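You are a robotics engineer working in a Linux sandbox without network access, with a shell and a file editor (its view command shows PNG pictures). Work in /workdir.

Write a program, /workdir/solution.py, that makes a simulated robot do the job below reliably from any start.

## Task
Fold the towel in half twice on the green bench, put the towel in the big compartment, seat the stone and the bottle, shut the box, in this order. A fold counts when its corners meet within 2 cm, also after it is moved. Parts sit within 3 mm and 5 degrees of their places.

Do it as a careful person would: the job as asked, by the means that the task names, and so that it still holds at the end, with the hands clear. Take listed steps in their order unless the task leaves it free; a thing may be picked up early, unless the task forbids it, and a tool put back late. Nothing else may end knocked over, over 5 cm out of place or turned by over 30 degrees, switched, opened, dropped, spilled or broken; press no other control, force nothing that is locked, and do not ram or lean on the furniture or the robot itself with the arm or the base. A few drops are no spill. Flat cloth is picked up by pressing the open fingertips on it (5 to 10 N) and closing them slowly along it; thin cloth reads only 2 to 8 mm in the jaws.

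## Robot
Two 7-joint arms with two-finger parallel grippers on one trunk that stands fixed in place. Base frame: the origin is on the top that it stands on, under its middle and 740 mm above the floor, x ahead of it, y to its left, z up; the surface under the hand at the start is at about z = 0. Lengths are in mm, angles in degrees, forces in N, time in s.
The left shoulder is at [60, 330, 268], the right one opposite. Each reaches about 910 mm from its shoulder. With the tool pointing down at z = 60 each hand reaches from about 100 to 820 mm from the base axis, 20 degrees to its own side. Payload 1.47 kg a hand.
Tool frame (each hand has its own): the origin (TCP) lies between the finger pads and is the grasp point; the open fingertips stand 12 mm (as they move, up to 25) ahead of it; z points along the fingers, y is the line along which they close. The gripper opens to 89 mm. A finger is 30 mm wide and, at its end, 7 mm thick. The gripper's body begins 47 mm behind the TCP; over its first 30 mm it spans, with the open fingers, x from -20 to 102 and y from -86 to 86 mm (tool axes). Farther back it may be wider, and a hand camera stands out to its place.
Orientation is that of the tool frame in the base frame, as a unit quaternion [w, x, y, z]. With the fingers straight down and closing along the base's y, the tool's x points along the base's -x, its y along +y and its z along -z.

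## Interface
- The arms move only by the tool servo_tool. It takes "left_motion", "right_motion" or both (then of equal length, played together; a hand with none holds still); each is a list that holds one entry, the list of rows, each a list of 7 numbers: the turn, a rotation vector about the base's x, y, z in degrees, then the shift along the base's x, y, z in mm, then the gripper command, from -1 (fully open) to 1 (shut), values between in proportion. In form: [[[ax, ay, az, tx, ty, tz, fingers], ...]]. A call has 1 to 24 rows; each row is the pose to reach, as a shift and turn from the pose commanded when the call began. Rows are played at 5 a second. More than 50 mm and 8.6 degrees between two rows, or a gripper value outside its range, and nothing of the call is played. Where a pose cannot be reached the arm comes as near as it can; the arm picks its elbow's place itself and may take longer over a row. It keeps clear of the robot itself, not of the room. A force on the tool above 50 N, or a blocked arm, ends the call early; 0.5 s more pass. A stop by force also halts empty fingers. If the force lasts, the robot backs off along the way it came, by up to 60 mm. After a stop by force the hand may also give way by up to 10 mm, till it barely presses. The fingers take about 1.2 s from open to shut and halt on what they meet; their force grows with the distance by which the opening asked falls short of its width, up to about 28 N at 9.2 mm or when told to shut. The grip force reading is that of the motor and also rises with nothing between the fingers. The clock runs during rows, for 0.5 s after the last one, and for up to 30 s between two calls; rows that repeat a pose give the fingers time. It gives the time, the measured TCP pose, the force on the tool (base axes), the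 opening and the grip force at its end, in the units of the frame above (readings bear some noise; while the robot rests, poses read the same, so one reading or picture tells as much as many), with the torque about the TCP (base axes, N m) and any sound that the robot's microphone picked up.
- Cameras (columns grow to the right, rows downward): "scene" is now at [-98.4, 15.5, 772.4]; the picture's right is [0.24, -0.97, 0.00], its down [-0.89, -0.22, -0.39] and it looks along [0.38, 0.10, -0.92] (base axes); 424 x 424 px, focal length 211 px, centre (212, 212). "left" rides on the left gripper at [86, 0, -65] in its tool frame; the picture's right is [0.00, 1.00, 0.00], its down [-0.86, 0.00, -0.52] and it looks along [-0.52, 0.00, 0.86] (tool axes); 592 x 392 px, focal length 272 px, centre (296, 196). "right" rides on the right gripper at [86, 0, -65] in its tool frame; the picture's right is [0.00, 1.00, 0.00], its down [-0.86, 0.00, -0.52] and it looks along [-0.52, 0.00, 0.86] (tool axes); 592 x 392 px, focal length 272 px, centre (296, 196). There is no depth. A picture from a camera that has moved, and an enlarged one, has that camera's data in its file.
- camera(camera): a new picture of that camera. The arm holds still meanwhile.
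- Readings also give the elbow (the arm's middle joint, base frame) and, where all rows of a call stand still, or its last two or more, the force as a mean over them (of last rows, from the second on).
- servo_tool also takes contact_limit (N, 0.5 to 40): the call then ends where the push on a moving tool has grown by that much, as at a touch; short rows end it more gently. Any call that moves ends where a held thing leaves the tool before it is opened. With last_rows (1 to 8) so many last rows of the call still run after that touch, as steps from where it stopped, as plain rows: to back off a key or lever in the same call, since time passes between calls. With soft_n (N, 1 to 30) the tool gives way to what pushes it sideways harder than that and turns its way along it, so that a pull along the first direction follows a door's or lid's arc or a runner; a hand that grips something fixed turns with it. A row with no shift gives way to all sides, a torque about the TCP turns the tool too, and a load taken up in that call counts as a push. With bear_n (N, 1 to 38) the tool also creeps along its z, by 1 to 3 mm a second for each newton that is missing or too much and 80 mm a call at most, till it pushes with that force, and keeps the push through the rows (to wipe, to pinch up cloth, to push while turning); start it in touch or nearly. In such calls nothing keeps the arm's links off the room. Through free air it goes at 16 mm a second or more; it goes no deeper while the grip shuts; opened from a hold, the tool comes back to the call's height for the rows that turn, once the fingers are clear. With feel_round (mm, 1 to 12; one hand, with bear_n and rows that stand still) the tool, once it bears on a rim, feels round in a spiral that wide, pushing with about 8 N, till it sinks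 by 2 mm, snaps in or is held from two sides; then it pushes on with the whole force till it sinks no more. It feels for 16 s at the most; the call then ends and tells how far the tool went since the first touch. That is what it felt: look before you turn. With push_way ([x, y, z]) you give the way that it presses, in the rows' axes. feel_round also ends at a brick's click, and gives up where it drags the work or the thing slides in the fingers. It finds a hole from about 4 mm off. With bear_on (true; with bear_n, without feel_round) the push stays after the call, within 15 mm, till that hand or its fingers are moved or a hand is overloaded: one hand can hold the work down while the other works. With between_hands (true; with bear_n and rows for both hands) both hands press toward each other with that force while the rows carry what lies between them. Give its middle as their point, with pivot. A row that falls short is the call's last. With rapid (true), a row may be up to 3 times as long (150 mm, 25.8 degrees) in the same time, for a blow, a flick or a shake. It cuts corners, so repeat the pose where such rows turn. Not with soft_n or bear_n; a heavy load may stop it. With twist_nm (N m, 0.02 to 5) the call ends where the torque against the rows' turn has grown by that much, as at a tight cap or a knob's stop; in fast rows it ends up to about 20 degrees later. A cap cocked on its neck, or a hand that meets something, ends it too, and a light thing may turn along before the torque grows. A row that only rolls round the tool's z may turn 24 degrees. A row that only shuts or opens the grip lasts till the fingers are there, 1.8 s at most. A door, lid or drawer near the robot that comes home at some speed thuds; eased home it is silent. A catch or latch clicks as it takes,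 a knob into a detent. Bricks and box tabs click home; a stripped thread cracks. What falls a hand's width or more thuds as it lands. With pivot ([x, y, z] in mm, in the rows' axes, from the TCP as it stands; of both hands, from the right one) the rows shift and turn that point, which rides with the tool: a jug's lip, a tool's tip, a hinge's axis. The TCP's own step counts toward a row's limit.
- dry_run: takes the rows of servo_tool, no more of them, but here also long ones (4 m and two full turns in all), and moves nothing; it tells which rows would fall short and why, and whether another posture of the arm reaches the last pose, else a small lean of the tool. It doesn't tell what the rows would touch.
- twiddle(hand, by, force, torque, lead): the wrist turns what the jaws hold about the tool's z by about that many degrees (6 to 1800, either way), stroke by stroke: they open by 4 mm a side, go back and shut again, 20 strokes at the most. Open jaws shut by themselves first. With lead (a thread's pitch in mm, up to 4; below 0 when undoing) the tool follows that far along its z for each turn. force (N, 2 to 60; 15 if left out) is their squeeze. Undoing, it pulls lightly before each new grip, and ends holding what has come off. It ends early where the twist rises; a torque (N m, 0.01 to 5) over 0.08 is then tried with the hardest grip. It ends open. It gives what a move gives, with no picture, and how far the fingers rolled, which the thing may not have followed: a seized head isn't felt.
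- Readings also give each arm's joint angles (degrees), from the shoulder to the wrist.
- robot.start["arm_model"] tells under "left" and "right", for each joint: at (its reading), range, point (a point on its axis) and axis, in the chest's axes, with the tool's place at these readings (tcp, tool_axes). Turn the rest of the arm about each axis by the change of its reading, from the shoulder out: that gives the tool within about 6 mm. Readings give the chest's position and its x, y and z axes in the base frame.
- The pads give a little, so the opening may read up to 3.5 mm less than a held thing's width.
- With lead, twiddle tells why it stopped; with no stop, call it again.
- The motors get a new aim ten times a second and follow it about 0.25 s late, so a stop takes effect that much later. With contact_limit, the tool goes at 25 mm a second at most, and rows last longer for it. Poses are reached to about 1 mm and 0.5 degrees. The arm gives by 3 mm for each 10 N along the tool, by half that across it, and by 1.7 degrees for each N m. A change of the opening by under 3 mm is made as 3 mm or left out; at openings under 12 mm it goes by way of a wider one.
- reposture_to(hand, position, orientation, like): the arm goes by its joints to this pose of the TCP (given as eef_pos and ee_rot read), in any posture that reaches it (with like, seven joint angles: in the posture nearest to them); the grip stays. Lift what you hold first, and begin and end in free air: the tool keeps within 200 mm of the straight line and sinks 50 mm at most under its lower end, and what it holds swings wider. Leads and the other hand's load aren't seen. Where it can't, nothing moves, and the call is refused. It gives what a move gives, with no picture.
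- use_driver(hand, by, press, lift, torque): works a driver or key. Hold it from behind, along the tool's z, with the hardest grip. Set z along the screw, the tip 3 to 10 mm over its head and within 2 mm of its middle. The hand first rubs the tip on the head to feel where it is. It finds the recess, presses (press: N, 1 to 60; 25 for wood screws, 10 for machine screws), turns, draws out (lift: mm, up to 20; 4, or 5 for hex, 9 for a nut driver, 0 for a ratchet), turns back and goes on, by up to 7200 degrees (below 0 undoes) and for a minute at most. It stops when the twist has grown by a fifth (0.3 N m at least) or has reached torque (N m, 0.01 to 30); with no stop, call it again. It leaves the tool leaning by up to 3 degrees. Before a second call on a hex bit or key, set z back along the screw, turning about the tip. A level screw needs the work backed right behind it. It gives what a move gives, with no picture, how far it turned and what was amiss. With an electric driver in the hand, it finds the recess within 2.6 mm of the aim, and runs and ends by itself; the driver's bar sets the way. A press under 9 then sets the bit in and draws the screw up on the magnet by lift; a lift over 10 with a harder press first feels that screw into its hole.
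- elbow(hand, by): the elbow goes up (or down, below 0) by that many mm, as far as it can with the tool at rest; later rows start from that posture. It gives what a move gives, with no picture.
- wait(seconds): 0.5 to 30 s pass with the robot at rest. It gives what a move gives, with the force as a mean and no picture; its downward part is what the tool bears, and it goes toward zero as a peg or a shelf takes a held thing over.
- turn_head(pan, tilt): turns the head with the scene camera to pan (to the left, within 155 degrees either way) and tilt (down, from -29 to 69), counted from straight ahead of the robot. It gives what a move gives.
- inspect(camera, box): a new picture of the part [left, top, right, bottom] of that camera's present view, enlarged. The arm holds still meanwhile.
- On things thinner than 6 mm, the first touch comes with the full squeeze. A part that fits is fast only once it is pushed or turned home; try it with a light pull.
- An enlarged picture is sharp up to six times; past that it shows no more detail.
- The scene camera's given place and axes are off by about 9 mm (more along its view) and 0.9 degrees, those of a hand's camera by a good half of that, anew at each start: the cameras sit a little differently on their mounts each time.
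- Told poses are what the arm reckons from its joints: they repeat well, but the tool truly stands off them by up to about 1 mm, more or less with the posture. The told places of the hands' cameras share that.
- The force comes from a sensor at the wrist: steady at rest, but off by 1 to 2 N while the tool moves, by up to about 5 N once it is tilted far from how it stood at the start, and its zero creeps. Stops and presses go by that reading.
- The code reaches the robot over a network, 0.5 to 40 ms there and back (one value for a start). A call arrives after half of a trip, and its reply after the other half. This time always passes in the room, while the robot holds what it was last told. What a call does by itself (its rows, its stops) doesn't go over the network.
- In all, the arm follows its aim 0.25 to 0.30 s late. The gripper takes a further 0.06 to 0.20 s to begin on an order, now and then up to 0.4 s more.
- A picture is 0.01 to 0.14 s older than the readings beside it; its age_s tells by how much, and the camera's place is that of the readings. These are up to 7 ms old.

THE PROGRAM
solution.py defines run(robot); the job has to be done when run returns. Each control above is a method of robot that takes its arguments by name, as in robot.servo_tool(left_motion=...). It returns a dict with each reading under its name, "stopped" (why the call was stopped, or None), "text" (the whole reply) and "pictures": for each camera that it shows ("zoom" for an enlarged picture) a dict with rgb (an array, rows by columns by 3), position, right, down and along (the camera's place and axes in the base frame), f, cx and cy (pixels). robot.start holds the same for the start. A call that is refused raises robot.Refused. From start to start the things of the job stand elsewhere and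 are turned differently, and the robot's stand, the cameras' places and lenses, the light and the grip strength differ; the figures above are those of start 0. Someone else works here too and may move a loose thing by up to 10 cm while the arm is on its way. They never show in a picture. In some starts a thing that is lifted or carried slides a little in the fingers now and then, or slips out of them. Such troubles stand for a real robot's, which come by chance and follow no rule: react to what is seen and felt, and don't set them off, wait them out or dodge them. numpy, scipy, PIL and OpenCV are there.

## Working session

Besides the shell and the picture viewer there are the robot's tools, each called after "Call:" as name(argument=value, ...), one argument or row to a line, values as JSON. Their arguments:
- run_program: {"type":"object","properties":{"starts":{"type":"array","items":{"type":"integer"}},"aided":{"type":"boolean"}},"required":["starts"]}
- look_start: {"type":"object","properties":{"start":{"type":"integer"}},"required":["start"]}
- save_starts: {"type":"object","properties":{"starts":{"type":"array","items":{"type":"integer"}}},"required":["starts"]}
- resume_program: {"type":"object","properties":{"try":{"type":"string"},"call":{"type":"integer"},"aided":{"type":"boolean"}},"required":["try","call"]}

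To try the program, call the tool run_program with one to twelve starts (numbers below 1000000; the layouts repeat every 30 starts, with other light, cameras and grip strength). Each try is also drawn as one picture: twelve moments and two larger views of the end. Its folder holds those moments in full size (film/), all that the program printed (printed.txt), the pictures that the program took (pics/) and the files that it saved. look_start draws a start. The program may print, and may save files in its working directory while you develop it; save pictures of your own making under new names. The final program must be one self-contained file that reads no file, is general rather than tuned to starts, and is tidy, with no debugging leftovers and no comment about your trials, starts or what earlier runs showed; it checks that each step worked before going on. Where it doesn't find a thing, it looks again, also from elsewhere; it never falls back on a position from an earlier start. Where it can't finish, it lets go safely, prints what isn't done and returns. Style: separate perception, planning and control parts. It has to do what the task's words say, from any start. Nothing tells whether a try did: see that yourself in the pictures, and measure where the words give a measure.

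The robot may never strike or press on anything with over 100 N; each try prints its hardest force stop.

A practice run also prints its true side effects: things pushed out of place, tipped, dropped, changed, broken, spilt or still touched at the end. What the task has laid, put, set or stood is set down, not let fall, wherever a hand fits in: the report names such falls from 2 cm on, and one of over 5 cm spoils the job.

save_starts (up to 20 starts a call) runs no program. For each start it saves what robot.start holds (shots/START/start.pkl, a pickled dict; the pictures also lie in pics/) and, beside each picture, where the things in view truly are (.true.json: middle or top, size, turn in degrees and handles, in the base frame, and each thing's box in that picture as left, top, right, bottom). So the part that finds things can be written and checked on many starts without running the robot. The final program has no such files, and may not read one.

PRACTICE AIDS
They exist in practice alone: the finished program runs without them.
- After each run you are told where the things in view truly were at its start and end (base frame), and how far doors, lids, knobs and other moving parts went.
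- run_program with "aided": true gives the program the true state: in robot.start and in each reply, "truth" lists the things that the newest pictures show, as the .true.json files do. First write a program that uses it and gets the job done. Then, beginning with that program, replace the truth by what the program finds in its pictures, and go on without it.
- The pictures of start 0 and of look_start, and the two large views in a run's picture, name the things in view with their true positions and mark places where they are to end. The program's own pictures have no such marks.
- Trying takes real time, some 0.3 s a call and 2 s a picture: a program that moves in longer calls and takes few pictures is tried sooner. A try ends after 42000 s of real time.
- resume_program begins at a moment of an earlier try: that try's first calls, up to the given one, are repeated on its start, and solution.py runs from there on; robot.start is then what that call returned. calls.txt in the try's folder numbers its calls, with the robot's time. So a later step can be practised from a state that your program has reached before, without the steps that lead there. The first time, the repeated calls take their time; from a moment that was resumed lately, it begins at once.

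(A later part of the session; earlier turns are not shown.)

```bash
cd /workdir && wc -l src/*.py dev/*.py | tail -70 && cat src/g_strokes.py
```

```text
    14 dev/bite.py
    15 dev/bite2.py
     6 dev/build.py
    48 dev/calib.py
    22 dev/calib2.py
    21 dev/calib3.py
    27 dev/calib4.py
     6 dev/cat.py
    12 dev/chk.py
    48 dev/cloth.py
    21 dev/colors.py
    16 dev/cu.py
    39 dev/e1.py
    56 dev/e10.py
    19 dev/e11.py
    15 dev/e12.py
    34 dev/e2.py
    26 dev/e20.py
    49 dev/e21.py
    26 dev/e22.py
    15 dev/e23.py
    17 dev/e24.py
    47 dev/e3.py
    44 dev/e4.py
    41 dev/e5.py
    32 dev/e6.py
    36 dev/e7.py
    40 dev/e8.py
    32 dev/e9.py
     7 dev/ed.py
    22 dev/edge1.py
     5 dev/fake.py
    65 dev/feas.py
    13 dev/fl.py
    10 dev/heap.py
    38 dev/iktest.py
  2590 dev/lib.py
    30 dev/maps.py
    19 dev/maps2.py
    15 dev/mont.py
    21 dev/p1.py
    28 dev/p2.py
    30 dev/res.py
    16 dev/rigid.py
    24 dev/sc1.py
    47 dev/seen.py
    12 dev/show.py
    23 dev/side.py
    17 dev/space.py
    23 dev/st1.py
    33 dev/st2.py
    13 dev/st3.py
    24 dev/stow.py
    17 dev/survey.py
    13 dev/t1.py
    31 dev/t2.py
    11 dev/t3.py
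    10 dev/t4.py
    21 dev/t5.py
    35 dev/t6.py
    44 dev/tail.py
    20 dev/truth.py
    14 dev/tw0.py
    13 dev/tw1.py
    19 dev/tw2.py
    19 dev/views.py
    19 dev/x1.py
    94 dev/xl2.py
   106 dev/xlib.py
  7025 total


# ======================================================================================
# Planning: handling the towel
#
# Every step with the towel is a stroke. To spread, halve or stow it, the jaws bite an edge,
# lift the towel till it hangs, take it to a station and lay it down there. The second fold,
# the flip, is made where the towel lies. A shift slides it over the bench under pressed
# fingertips. The frame of a bite faces from the edge into the cloth. A jaw's state is its
# frame, then its height and its tilt.
# ======================================================================================

BITE_DEPTH, CORNER_ROOM, LEAST_SPAN = 15.0, 70.0, 88.0
FULL_SPAN = TOWEL_SIDE - 2 * CORNER_ROOM
HALF_SIDE = TOWEL_SIDE / 2
SPANS = (LEAST_SPAN, FULL_SPAN)
BERTH = {"stone": 50.0, "bottle": 80.0, "lid": 12.0}
TILTS = (0.0, 20.0, -20.0, 40.0, -40.0)


@dataclass(frozen=True)
class Jaw:
    """A hand at the towel's edge, with its camera to the left (side 1) or right (-1) and its wrist leaning that way."""
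    hand: str
    side: int
    lean: float = 0.0

    def pose(self, state, opening=3.0):
        axes = tool_axes(state[..., 2] - 90 * self.side, -self.lean, self.side * state[..., 4])
        tips = at_height(state[..., :2], state[..., 3] + 15 * np.sin(np.radians(abs(self.lean))))
        return Pose(tips - tip_length(opening) * axes[..., 2], axes)


@dataclass(frozen=True)
class Rub:
    """How the fingertips go from a `first` to a `last` opening while they press on the cloth.

    The jaw goes ahead by the part `drift` of that change, and its rear finger stands lower by `heel`.
    `trim` is a tilt that makes up for how the hand is off level.
    """
    first: float
    last: float
    drift: float
    heel: float
    force: float
    trim: float = 0.0

    @property
    def openings(self):
        return np.r_[[self.first] * 3, np.linspace(self.first, self.last, 11), self.last]

    def state(self, frames, opening, height=4.0):
        tilt = self.trim + np.degrees(np.arctan2(self.heel, max(opening + 7, 15)))
        return np.array([(*frame, height, tilt) for frame in placed(frames, self.drift * abs(opening - self.first))])


BITES = {"spread": Rub(42.0, 0.0, 0.2, 1.2, 8.0), "halve": Rub(46.0, 0.0, 0.2, 1.2, 8.0),
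         "flip": Rub(55.0, 0.0, 0.35, 2.0, 8.0), "stow": Rub(70.0, 0.0, 0.35, 3.0, 8.0), "shift": Rub(88.0, 88.0, 0.0, 0.0, 8.0)}
WIPE, PAT = Rub(14.0, 88.0, 0.5, 6.0, 4.0), Rub(0.0, 0.0, 0.0, 0.0, 3.0)


@dataclass(frozen=True)
class Stroke:
    """`kind` is "spread", "halve", "flip", "stow" or "shift"; the jaws hold at `offsets` to the left of the station.

    A spread that goes `to_and_fro` first drags the towel the other way, which opens edges that are tucked under.
    """
    kind: str
    offsets: tuple
    width: float
    length: float = TOWEL_SIDE
    to_and_fro: bool = False

    @property
    def span(self):
        return self.offsets[0] - self.offsets[-1]

    @property
    def side(self):
        return 1 if sum(self.offsets) >= 0 else -1

    @property
    def way(self):
        """(along, height) of the jaws at the station, and for a flip their tilt."""
        if self.kind == "spread":
            top = 360.0 - 0.3 * self.span
            drag = (10.0, 295.0), (200.0, 140.0), (self.length - 10, 100.0)
            return *drag * self.to_and_fro, (self.length, top), (self.length - 215.0, 115.0), (0.0, 7.0)
        if self.kind == "halve":
            return (-25.0, 285.0), (215.0, 115.0), (110.0, 85.0), (31.0, 7.0)
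        if self.kind == "flip":
            angles = np.linspace(0, np.pi, 21)
            return tuple(zip(34 + (self.length - 69) * (1 - np.cos(angles)) / 2, 8 + 4 * angles + 100 * np.sin(angles) ** 1.4,
                             np.interp(angles, (1.25, 2.35), (0.0, -35.0))))
        return (55.0, 280.0), (65.0, 200.0), (20.0, 150.0), (-40.0, 80.0), (-60.0, 16.0)

    @property
    def release(self):
        """How wide the jaws open and how far they go back meanwhile, so that a finger on the cloth stays in place."""
        return {"flip": (50.0, 0.0), "stow": (30.0, 0.0)}.get(self.kind, (58.0, 29.0))

    @property
    def sheet(self):
        """The part of the bench that the cloth sweeps, in the station's frame."""
        first, last = (-25.0, self.length - 10) if self.kind == "spread" else (-25.0, 185.0)
        return Rect(np.array([(first + last) / 2, 0.0]), 0.0, (last - first, self.width))

    @property
    def stances(self):
        """The ways to put the hands on the bites, which are listed from left to right."""
        if not self.span:
            return [(Jaw(hand, side),) for hand in HANDS for side in (1, -1)]
        if self.span < FULL_SPAN:
            ways = [(1, 12.0, -1, 12.0), (1, 0.0, -1, 24.0), (1, 24.0, -1, 0.0)]
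        else:
            ways = [(1, 0.0, -1, 0.0), (1, 0.0, -1, 16.0), (1, 16.0, -1, 0.0), (1, 7.0, 1, 0.0), (-1, 0.0, -1, 7.0)]
        return [(Jaw(hands[0], *way[:2]), Jaw(hands[1], *way[2:])) for hands in (HANDS, HANDS[::-1]) for way in ways]

    def state(self, station, along, height, tilt=0.0):
        return np.array([(*placed(station, along, offset), height, tilt) for offset in self.offsets])

    def middle(self, station):
        """Where the middle of the towel comes to lie."""
        if self.kind == "flip":
            return placed(station, 0.75 * self.length, *self.offsets)[:2]
        return placed(station, 0.0 if self.kind == "stow" else self.sheet.centre[0])[:2]

    def tips(self, station):
        """Frames at which the towel's free corners come to lie, facing into the cloth."""
        if self.kind == "spread":
            return [placed(station, self.length + 30 - 0.3 * self.span, 0.75 * end * self.span, -135 * end) for end in (1, -1)]
        if self.kind == "halve":
            return [placed(station, 0.0, end * HALF_SIDE, -45 * end) for end in (1, -1)]
        return [placed(station, self.length, 0.0, 135 * self.side) if self.kind == "flip" else placed(station, -102.0)]

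    def next_holds(self, frames):
        """The holds that the towel may offer once this stroke has laid it at these stations."""
        if self.kind == "halve":
            return [flipping_hold(placed(frames, 0.0, end * HALF_SIDE, -90 * end), end) for end in (1, -1)]
        if self.kind != "spread":
            return [stowing_hold(*self.tips(frames))] if self.kind == "flip" else []
        if not self.span:
            return [Hold(spreading(LEAST_SPAN, end), [placed(placed(frames, 230, end * 40, -110 * end), 0, across) for across in (44, -44)])
                    for end in (1, -1)]
        edges = [placed(frames, self.length - 50, 0.0, 180), placed(frames, 130, self.side * (self.width / 2 - BITE_DEPTH), -90 * self.side)]
        return [Hold(HALVE, [placed(edge, 0.0, offset) for offset in HALVE.offsets]) for edge in edges]


@dataclass
class Hold:
    """The frames of the bites for a stroke, a cost for how little it promises and, for a flip, its station."""
    stroke: Stroke
    bites: list
    cost: float = 0.0
    station: np.ndarray = None

    def moved(self, origin, goals):
        return replace(self, bites=[moved(bite, origin, goals) for bite in self.bites],
                       station=None if self.station is None else moved(self.station, origin, goals))


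def spreading(span, end, length=325.0, to_and_fro=False):
    """The stroke that lays the towel out from jaws `span` apart, with a corner by the left (end 1) or the right one."""
    width = min(TOWEL_SIDE, span + 150.0)
    outer = min(width / 2 - CORNER_ROOM, span) if span < FULL_SPAN else span / 2
    return Stroke("spread", tuple(sorted({end * outer, end * (outer - span)}, reverse=True)), width, length, to_and_fro)


HALVE = Stroke("halve", (FULL_SPAN / 2, -FULL_SPAN / 2), TOWEL_SIDE)
STOW, SHIFT = Stroke("stow", (0.0,), HALF_SIDE), Stroke("shift", (0.0,), TOWEL_SIDE)


def flipping_hold(station, side, length=TOWEL_SIDE):
    """`station` faces from one pair of tips of the halved towel to the other, with the cloth on its left (side 1) or right."""
    offset = side * HALF_SIDE / 2
    return Hold(Stroke("flip", (offset,), HALF_SIDE, length), [placed(station, BITE_DEPTH, offset)], station=station)


def stowing_hold(tips):
    """`tips` faces from the four tips of the folded towel to its middle."""
    return Hold(STOW, [placed(tips, 21.0)])


def plucking_holds(points, cost=0.0):
    """Holds on the top layer alone, by which the towel falls open however it is folded."""
    return [Hold(spreading(0.0, 1), [np.r_[point, facing]], cost) for point in points for facing in range(0, 360, 45)]


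def unfolding_holds(towel, likely_tips):
    """The holds that bring a rumpled towel nearer to hanging flat from both ends of one edge. A stroke costs about 40."""
    def bite(index):
        return placed(np.r_[towel.at(index), towel.inward(index)], BITE_DEPTH)

    def pair(first, second):
        left, right = bite(min(first, second)), bite(max(first, second))
        facing = heading(left_of(right[:2] - left[:2]))
        return [np.r_[frame[:2], facing + np.clip(wrap(frame[2] - facing), -35, 35)] for frame in (left, right)]

    def hem(index):
        """How likely the outline is an edge of the cloth's own there."""
        return towel.thinness(bite(index)) * (0.3 + 0.7 * towel.free.take(index, mode="wrap"))

    def tip(corner):
        """How likely a corner is one of the cloth's own."""
        thin = max(towel.thinness(placed(np.r_[corner.point, corner.inward], depth)) for depth in (26.0, 45.0))
        expected = any(norm(corner.point - tips[:2]) < 80 for tips in likely_tips)
        return 1 - (1 - np.sqrt(corner.merit) * (0.15 + 0.85 * thin)) * (0.7 if expected else 1.0)

    corners, room = sorted(towel.corners, key=tip)[-5:], int(CORNER_ROOM)
    holds = [Hold(spreading(0.0, 1), [bite(index)], 150 - 25 * hem(index)) for index in range(0, len(towel.outline), 30)]
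    holds += plucking_holds([point for point in towel.prism.lattice(40) if towel.depth_inside(point) > 25], 190.0)
    for corner, way in itertools.product(corners, (1, -1)):
        first, run = corner.index + way * room, towel.smooth_run(corner.index, way)
        holds.append(Hold(spreading(0.0, 1), [bite(first)], 150 - 25 * (tip(corner) + hem(first))))
        for span in SPANS:
            steps = [step for step in range(int(span), int(span) + 60, 4) if span <= norm((bite(first + way * step) - bite(first))[:2]) < span + 25]
            for second in [first + way * step for step in steps[:1] + steps[1:][-1:]]:
                beyond = np.clip(abs(second - corner.index) + 20 - run, 0, 60)
                hope = hem(first) * hem(second) * (0.5 + 0.5 * tip(corner)) * (1 - beyond / 200)
                cost = 135 - 10 * (tip(corner) + hem(first) + hem(second)) - hope * (33 + 0.16 * span)
                holds.append(Hold(spreading(span, way), pair(first, second), cost))
    for start, end in itertools.permutations(corners, 2):
        chord, arc = end.point - start.point, (end.index - start.index) % len(towel.outline)
        skews = np.abs(wrap(np.array([start.inward - 45, end.inward - 135]) - heading(chord)))
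        if 200 < norm(chord) < TOWEL_SIDE + 12 and arc < 400 and skews.max() < 35:
            first, second = start.index + room, start.index + arc - room
            whole = np.mean([hem(start.index + step) for step in range(25, arc - 20, 25)]) / (1 + ((arc - TOWEL_SIDE) / 20) ** 4)
            hope = max(np.sqrt(tip(start) * tip(end) * hem(first) * hem(second)), whole)
            holds.append(Hold(HALVE, pair(first, second), 120 * (1 - hope) + 0.1 * (TOWEL_SIDE - norm(chord)) + 0.2 * skews.sum()))
    return holds


def folded_holds(towel, stroke, station):
    """The next holds on a towel that a stroke has folded at a station; none if its outline is not that of the fold."""
    middle = np.r_[towel.prism.centre, station[2] + wrap(towel.prism.yaw - station[2], 90.0)]
    size = np.ptp(np.percentile(towel.seen_from(middle), (8, 92), axis=0), axis=0)
    excess = size - (HALF_SIDE, stroke.width)
    note("folded?", excess, towel.area / size.prod())
    if (excess > 22).any() or (excess < -22).any() or not 0.9 < towel.area / size.prod() < 1.06:
        return []
    if stroke.kind == "flip":
        return [stowing_hold(towel.square_corner(placed(middle, size[0] / 2, -stroke.side * size[1] / 2, 135 * stroke.side)))]
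    tips = {end: towel.square_corner(placed(middle, -size[0] / 2, end * size[1] / 2, -45 * end))[:2] for end in (1, -1)}
    holds = [flipping_hold(np.r_[tips[end], heading(tips[-end] - tips[end])], end, norm(tips[1] - tips[-1])) for end in tips]
    return [replace(hold, bites=[placed(bite, towel.edge_ahead(bite, 15.0) + BITE_DEPTH) for bite in hold.bites]) for hold in holds]


def arm_margin(hand, joints, room, opening):
    """How far a working arm is from its limits and from the room."""
    tool = arm_chain(hand, joints)[2]
    prisms = [prism for prism in (*room.prisms.values(), *FEET[:2], *FEET[4:]) if (tool.point[..., 2] < prism.height + 100).any()]
    points = gripper_points(opening)
    from_shoulder = (norm(arm_spheres(hand, joints) - SHOULDER[other(hand)]) - SPHERE_RADII).min(-1)
    return np.min([3 * (joint_slack(joints) - 3), reach_slack(joints) - 3, room_gap(hand, joints, room.walls) - 13,
                   3 * things_gap(tool, points, prisms), things_gap(tool, points, FEET[2:4]) - 21,
                   np.nan_to_num(from_shoulder - 148), 2 * np.nan_to_num(80 - np.abs(joints[..., 4]))], axis=0)


def pair_margin(joints):
    """How far the working arms are from each other, or the one from the resting other."""
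    gap = arms_gap({**{hand: resting_posture(hand) for hand in HANDS}, **joints})
< truncated lines 333-388 >
...s, room, opening=3.0):
    """The least margin of the arms as they follow the jaws through these states."""
    rows = glide(states, 45.0)
    postures = {jaw.hand: follow(jaw.hand, joints[jaw.hand], jaw.pose(rows[:, index], opening)) for index, jaw in enumerate(stance)}
    return min([pair_margin(postures).min()] + [arm_margin(hand, postures[hand], room, opening).min() for hand in postures])


def postures_at(stance, state):
    return {jaw.hand: upright_posture(jaw.hand, jaw.pose(own)) for jaw, own in zip(stance, state)}


@dataclass
class Course:
    """A planned stroke: the jaws' states from the bite till they hang at the station, and from there till they let go."""
    stroke: Stroke
    stance: tuple
    station: np.ndarray
    carry: list
    lay: list
    cost: float

    def sweeps(self, towel, points):
        """How far points lie from the part of the bench that the towel and the jaws pass over."""
        spots = [towel.outline]
        spots += [jaw.pose(state).outward(gripper_points(56.0))[:36, :2] for jaw, state in zip(self.stance, self.carry[0])]
        if self.stroke.kind == "flip":
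            spots.append(self.stance[0].pose(self.lay[-1][0]).outward(gripper_points(FULL_OPENING))[:42, :2])
        elif self.stroke is SHIFT:
            spots += [moved(at_height(point, 0.0), self.carry[0][0, :3], glide(self.carry + self.lay, 40.0)[:, 0, :3])[:, :2]
                      for point in towel.outline[::20]]
        elif self.stroke.kind in ("spread", "halve"):
            spots += [self.carry[-2][:, :2].mean(0) + 0.3 * self.stroke.width * direction(np.arange(0, 360, 45)),
                      np.array([placed(self.station, *corner)[:2] for corner in self.stroke.sheet.corners()])]
        hull = cv2.convexHull(np.concatenate(spots).astype(np.float32))[:, 0]
        normals = -left_of(unit(np.roll(hull, -1, 0) - hull))
        return (points @ normals.T - (hull * normals).sum(1)).max(-1)


class StrokePlanner:
    """Finds for a hold the hands and the station from which the later strokes can be made too."""

    SHIFTING, IN_THE_WAY = 16.0, {"stone": 5.0, "bottle": 5.0, "lid": 8.0}

    def __init__(self, room, box):
        room = room.without("towel", *SEATS)
        self.box, self.room = box, room.with_open_box()
        self.grid = Grid(room.bench.centre, np.ptp(room.bench.corners(), axis=0) / 2 + 60, 8.0)
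        self.clearance = room.clearance(self.grid.points)
        self.frames, self.stations = {}, {}

    @staticmethod
    def _sheets(stroke, frames):
        return np.stack([placed(frames, *point)[..., :2] for point in stroke.sheet.lattice(50)], -2)

    def _free_frames(self, stroke):
        """The stations at which the cloth has room, how much, and the cost of the strokes that would follow."""
        if stroke is STOW:
            centre = self.box.pose.outward(at_height(COMPARTMENT.centre, 0.0))
            return np.array([(*centre[:2], self.box.yaw + turned) for turned in range(45, 360, 90)]), np.full(4, 99.0), np.zeros(4)
        frames = np.array(list(itertools.product(range(0, 680, 22), range(-506, 507, 22), range(0, 360, 15))), float)
        middles = placed(frames, stroke.sheet.centre[0])[:, :2]
        frames = frames[np.max([norm(middles - SHOULDER[hand][:2]) for hand in HANDS], axis=0) < 760]
        margins = self.grid.read(self.clearance, self._sheets(stroke, frames), -99.0).min(1)
        free = np.flatnonzero(margins > 0)
        free = free[np.linspace(0, len(free) - 1, min(len(free), 2500)).astype(int)]
        onward = np.array([self._costs(hold) for hold in stroke.next_holds(frames[free])])
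        onward = np.minimum(onward - onward.min(initial=999.0), 2 * self.SHIFTING)
        return frames[free], margins[free], onward.min(0) if stroke is HALVE else onward.mean(0)

    def _workable(self, stroke, stance):
        """The stations at which a stance can make a stroke, their costs and the hands' difference in winding."""
        if stroke not in self.frames:
            self.frames[stroke] = self._free_frames(stroke)
        if (stroke, stance) not in self.stations:
            (frames, margins, onward), first = self.frames[stroke], None
            for key in ((stroke.way[-1][0] - stroke.release[1], 45.0), *stroke.way[::-1]):
                _, margin, winding = self._poise_at(stroke, stance, frames, key)
                first = winding if first is None else first
                keep = (margin > 0) & (winding == first).all(0)
                frames, margins, onward, first = frames[keep], np.minimum(margins, margin)[keep], onward[keep], first[:, keep]
            self.stations[stroke, stance] = frames, tightness(margins) + onward, first[0] - first[-1]
        return self.stations[stroke, stance]

    def _poise_at(self, stroke, stance, frames, key):
        along, height = key
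        tilts, opening = (TILTS, 3.0) if height > 50 else (TILTS[:3 if stroke.kind == "spread" else 1], 30.0)
        return poise(stance, [placed(frames, along, offset) for offset in stroke.offsets], height, tilts, self.room, opening)

    def _passing(self, stance, keys):
        """What it costs a hand to pass one (frames, height, tilt, opening) after another."""
        _, margins, turns = zip(*(poise(stance, [frames], height, [tilt], self.room, opening) for frames, height, tilt, opening in keys))
        return tightness(np.min(margins, axis=0) * (np.ptp(turns, axis=0)[0] == 0))

    def _taking(self, hold, stance):
        """For holds with arrays of frames: the jaws' first states, and what it costs a stance to make the stroke."""
        stroke = hold.stroke
        bitten, margin, winding = poise(stance, hold.bites, 0.0, TILTS[:1], self.room, BITES[stroke.kind].first + 6)
        if stroke.kind == "flip":
            keys = [(BITE_DEPTH, 0.0, 0.0, 60.0), (stroke.length - 25, 0.0, 0.0, 70.0)] + [(*key, 30.0) for key in stroke.way[10::5]]
            return [bitten], self._passing(stance, [(placed(hold.station, along, *stroke.offsets), *rest) for along, *rest in keys])
        inward, height = stroke.way[0][1] * np.array((0.3, 0.95) if stroke is STOW else (0.12, 0.6))
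        lifted, good = bitten.copy(), margin > 0
        ahead = inward * np.mean([direction(frames[good, 2]) for frames in hold.bites], axis=0)
        lifted[:, good], high, high_winding = poise(stance, [frames[good] + at_height(ahead, 0.0) for frames in hold.bites], height, TILTS, self.room)
        margin[good] = np.where((high_winding == winding[:, good]).all(0), np.minimum(margin[good], high), 0.0)
        _, costs, twists = self._workable(stroke, stance)
        laying = np.array([costs[twists == twist].min(initial=np.inf) for twist in (0, 1, 2, -2, -1)])[(winding[0] - winding[-1]).clip(-2, 2)]
        return [bitten, lifted], tightness(margin) + sum(jaw.lean ** 2 for jaw in stance) / 80 + laying

    def _costs(self, hold):
        """For holds with arrays of frames: the cost of the stroke in the best stance, and after a flip that of stowing."""
        costs = np.min([self._taking(hold, stance)[1] for stance in hold.stroke.stances], axis=0)
        if hold.stroke.kind == "flip":
            costs += np.minimum(self._costs(*hold.stroke.next_holds(hold.station)), 3 * self.SHIFTING)
        return costs

    def onward(self, stroke, stance, carry, joints, span, loose, dread=1.0):
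        """The best course for jaws that start from these postures, pass the states `carry` and then keep a span, or None.

        `dread` weighs the cost of having loose things in the way.
        """
        frames, costs, twists = self._workable(stroke, stance)
        winding, sheets = windings(stance, carry[0], [joints[jaw.hand] for jaw in stance]), self._sheets(stroke, frames)
        costs = np.where(twists == winding[0] - winding[-1], costs + norm(frames[:, :2] - carry[0][0, :2]) / 150, np.inf)
        for name, prism in loose.items():
            costs += dread * self.IN_THE_WAY[name] * (prism.distance(sheets).min(-1, initial=999) < BERTH[name])
        for _ in range(12):
            if not np.isfinite(costs).any():
                break
            best = costs.argmin()
            keys = [self._poise_at(stroke, stance, frames[best:best + 1], key) for key in stroke.way]
            unwind = 360.0 * (keys[0][2][0, 0] - winding[0])
            lay = [widened(states[:, 0] + [0, 0, unwind, 0, 0], span) for states, _, _ in keys]
            middle = glide([carry[-1], lay[0]], 10.0)
            middle = middle[len(middle) // 2]
            middle[:, 3] = lay[0][:, 3]
            leaving = np.c_[placed(lay[-1], -stroke.release[1]), lay[-1][:, 3:] + [60.0, 0]]
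            for pull in (0.0, 0.3, 0.6):
                via = middle + np.r_[pull * ((420.0, 0.0) - middle[:, :2].mean(0)), 0, 0, 0]
                if way_margin(stance, joints, [*carry, via, *lay, leaving], self.room) > 0:
                    return Course(stroke, stance, frames[best] + [0, 0, unwind], [*carry, via, lay[0]], lay[1:], costs[best])
            costs[(norm(frames[:, :2] - frames[best, :2]) < 40) & (np.abs(wrap(frames[:, 2] - frames[best, 2])) < 20)] = np.inf
        return None

    def _course(self, hold, stance, carry, loose):
        joints = postures_at(stance, carry[0])
        if hold.stroke.kind != "flip":
            return self.onward(hold.stroke, stance, carry, joints, hold.stroke.span, loose)
        states = carry + [hold.stroke.state(hold.station, *key) for key in hold.stroke.way]
        if way_margin(stance, joints, states[::3] + states[-1:], self.room) > 0:
            return Course(hold.stroke, stance, hold.station, states[:17], states[17:], 0.0)
        return None

    def _shifts(self, hold, towel):
        """Courses that slide the towel to where a hold can be taken with room to spare."""
        middle = np.mean(hold.bites, axis=0)
        start = placed(middle, 45.0, 0.0, 90.0) if hold.stroke.kind in ("spread", "halve") else np.r_[towel.prism.centre, middle[2]]
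        steps = np.array(list(itertools.product(range(-360, 361, 30), range(-360, 361, 30), range(-180, 181, 18))), float)
        rim = at_height(towel.outline[::30], 0.0)
        first, midway, last = (-np.min([self.grid.read(self.clearance, moved(point, start, start + part * steps), -99.0) for point in rim], axis=0)
                               for part in (0.0, 0.5, 1.0))
        allowed = 30.0 if hold.stroke.kind in ("spread", "halve") else -5.0
        keep = (midway < np.maximum(1.5 * allowed, first + 5)) & (last < allowed)
        steps, costs = steps[keep], (norm(steps[:, :2]) / 40 + np.abs(steps[:, 2]) / 12 + 0.2 * (midway.clip(0) + (last + 10).clip(0)))[keep]
        for slip in ((0, 0, 0), (18, 18, 12), (-18, -18, 12), (18, -18, -12), (-18, 18, -12)):
            costs = costs + self._costs(hold.moved(start, start + steps + slip)).clip(max=90.0 if any(slip) else np.inf) / 5
            keep = np.argsort(costs)[:min(np.isfinite(costs).sum(), 600)]
            steps, costs = steps[keep], costs[keep]
        for stance, turned in itertools.product(SHIFT.stances, (0.0, 45.0, -45.0)) if len(steps) else ():
            totals = costs + abs(turned) / 10 + self._passing(stance, [(start + part * steps + [0, 0, turned], 0.0, 0.0, FULL_OPENING) for part in (0, 0.5, 1)])
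            states = [np.r_[start + part * steps[totals.argmin()] + [0, 0, turned], 0.0, 0.0][None] for part in (0, 1)]
            if np.isfinite(totals.min()) and way_margin(stance, postures_at(stance, states[0]), states, self.room, FULL_OPENING) > 0:
                yield Course(SHIFT, stance, states[1][0, :3], states[:1], states[1:], hold.cost + totals.min())

    def courses(self, holds, towel, loose, shifts_made):
        """Courses for these holds or towards them, the most promising first. `loose` has the things that can be put aside."""
        options = []
        for stroke in {hold.stroke for hold in holds}:
            group = [hold for hold in holds if hold.stroke == stroke]
            joined = Hold(stroke, list(np.swapaxes([hold.bites for hold in group], 0, 1)), station=np.array([hold.station for hold in group]))
            takings = [self._taking(joined, stance) for stance in stroke.stances]
            later = np.nan_to_num(self._costs(joined)) - np.nan_to_num(np.min([costs for _, costs in takings], axis=0))
            for stance, (carry, costs) in zip(stroke.stances, takings):
                options += [(group[index].cost + costs[index] + later[index], group[index], stance, [states[:, index] for states in carry])
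                            for index in np.flatnonzero(np.isfinite(costs))]
        shifting = self.SHIFTING * (1 + shifts_made)
        options += [(hold.cost + shifting + 15, hold, None, None) for hold in sorted(holds, key=lambda hold: hold.cost)[:4]]
        while options:
            options.sort(key=lambda option: -option[0])
            cost, hold, stance, carry = options.pop()
            if hold is None:
                yield carry
            elif stance is None:
                options += [(course.cost + shifting, None, None, course) for course in self._shifts(hold, towel)]
            elif course := self._course(hold, stance, carry, loose):
                yield replace(course, cost=cost)


def plan_approach(course, room):
    """Postures just over the bites, as (hand, joints) in the order in which the hands can go there, or None."""
    over, opening = course.carry[0] + [0, 0, 0, 85.0, 0], BITES[course.stroke.kind].first
    span = norm(over[0, :2] - over[-1, :2])
    for apart, order in itertools.product((0, 50, 100, 160), itertools.permutations(range(len(over)))):
        postures, approach = {hand: resting_posture(hand) for hand in HANDS}, []
        for index in order:
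            hand, state = course.stance[index].hand, widened(over, span + apart * len(approach))[index]
            joints = upright_posture(hand, course.stance[index].pose(state))
            refused = any(arm == hand and np.abs(joints - posture).max() < 2 for arm, posture in room.refused)
            if refused or arm_margin(hand, joints, room, opening) <= 0 or arms_gap({**postures, hand: joints}) < 33 or not find_route(
                    hand, postures[hand], joints, lambda trial: posture_gap(hand, trial, room, postures[other(hand)], opening), room):
                break
            postures[hand] = joints
            approach.append((hand, joints))
        else:
            return approach
    return None


def plan_parking(thing, course, towel, room):
    """A carry that takes a thing out of a course's way, and as far as can be out of the reach that the hands share."""
    def cost_of(points):
        shared = np.max([norm(points - SHOULDER[hand][:2]) for hand in HANDS], axis=0).min(1)
        return 0.3 * (850 - shared).clip(0) + 3 * (BERTH[thing.name] + 25 - course.sweeps(towel, points).min(1)).clip(0)

    carries = (plan_carry(thing, goals, costs, room) for goals, costs in free_poses(thing, room, cost_of))
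    return next((carry for carry in carries if carry), None)
```

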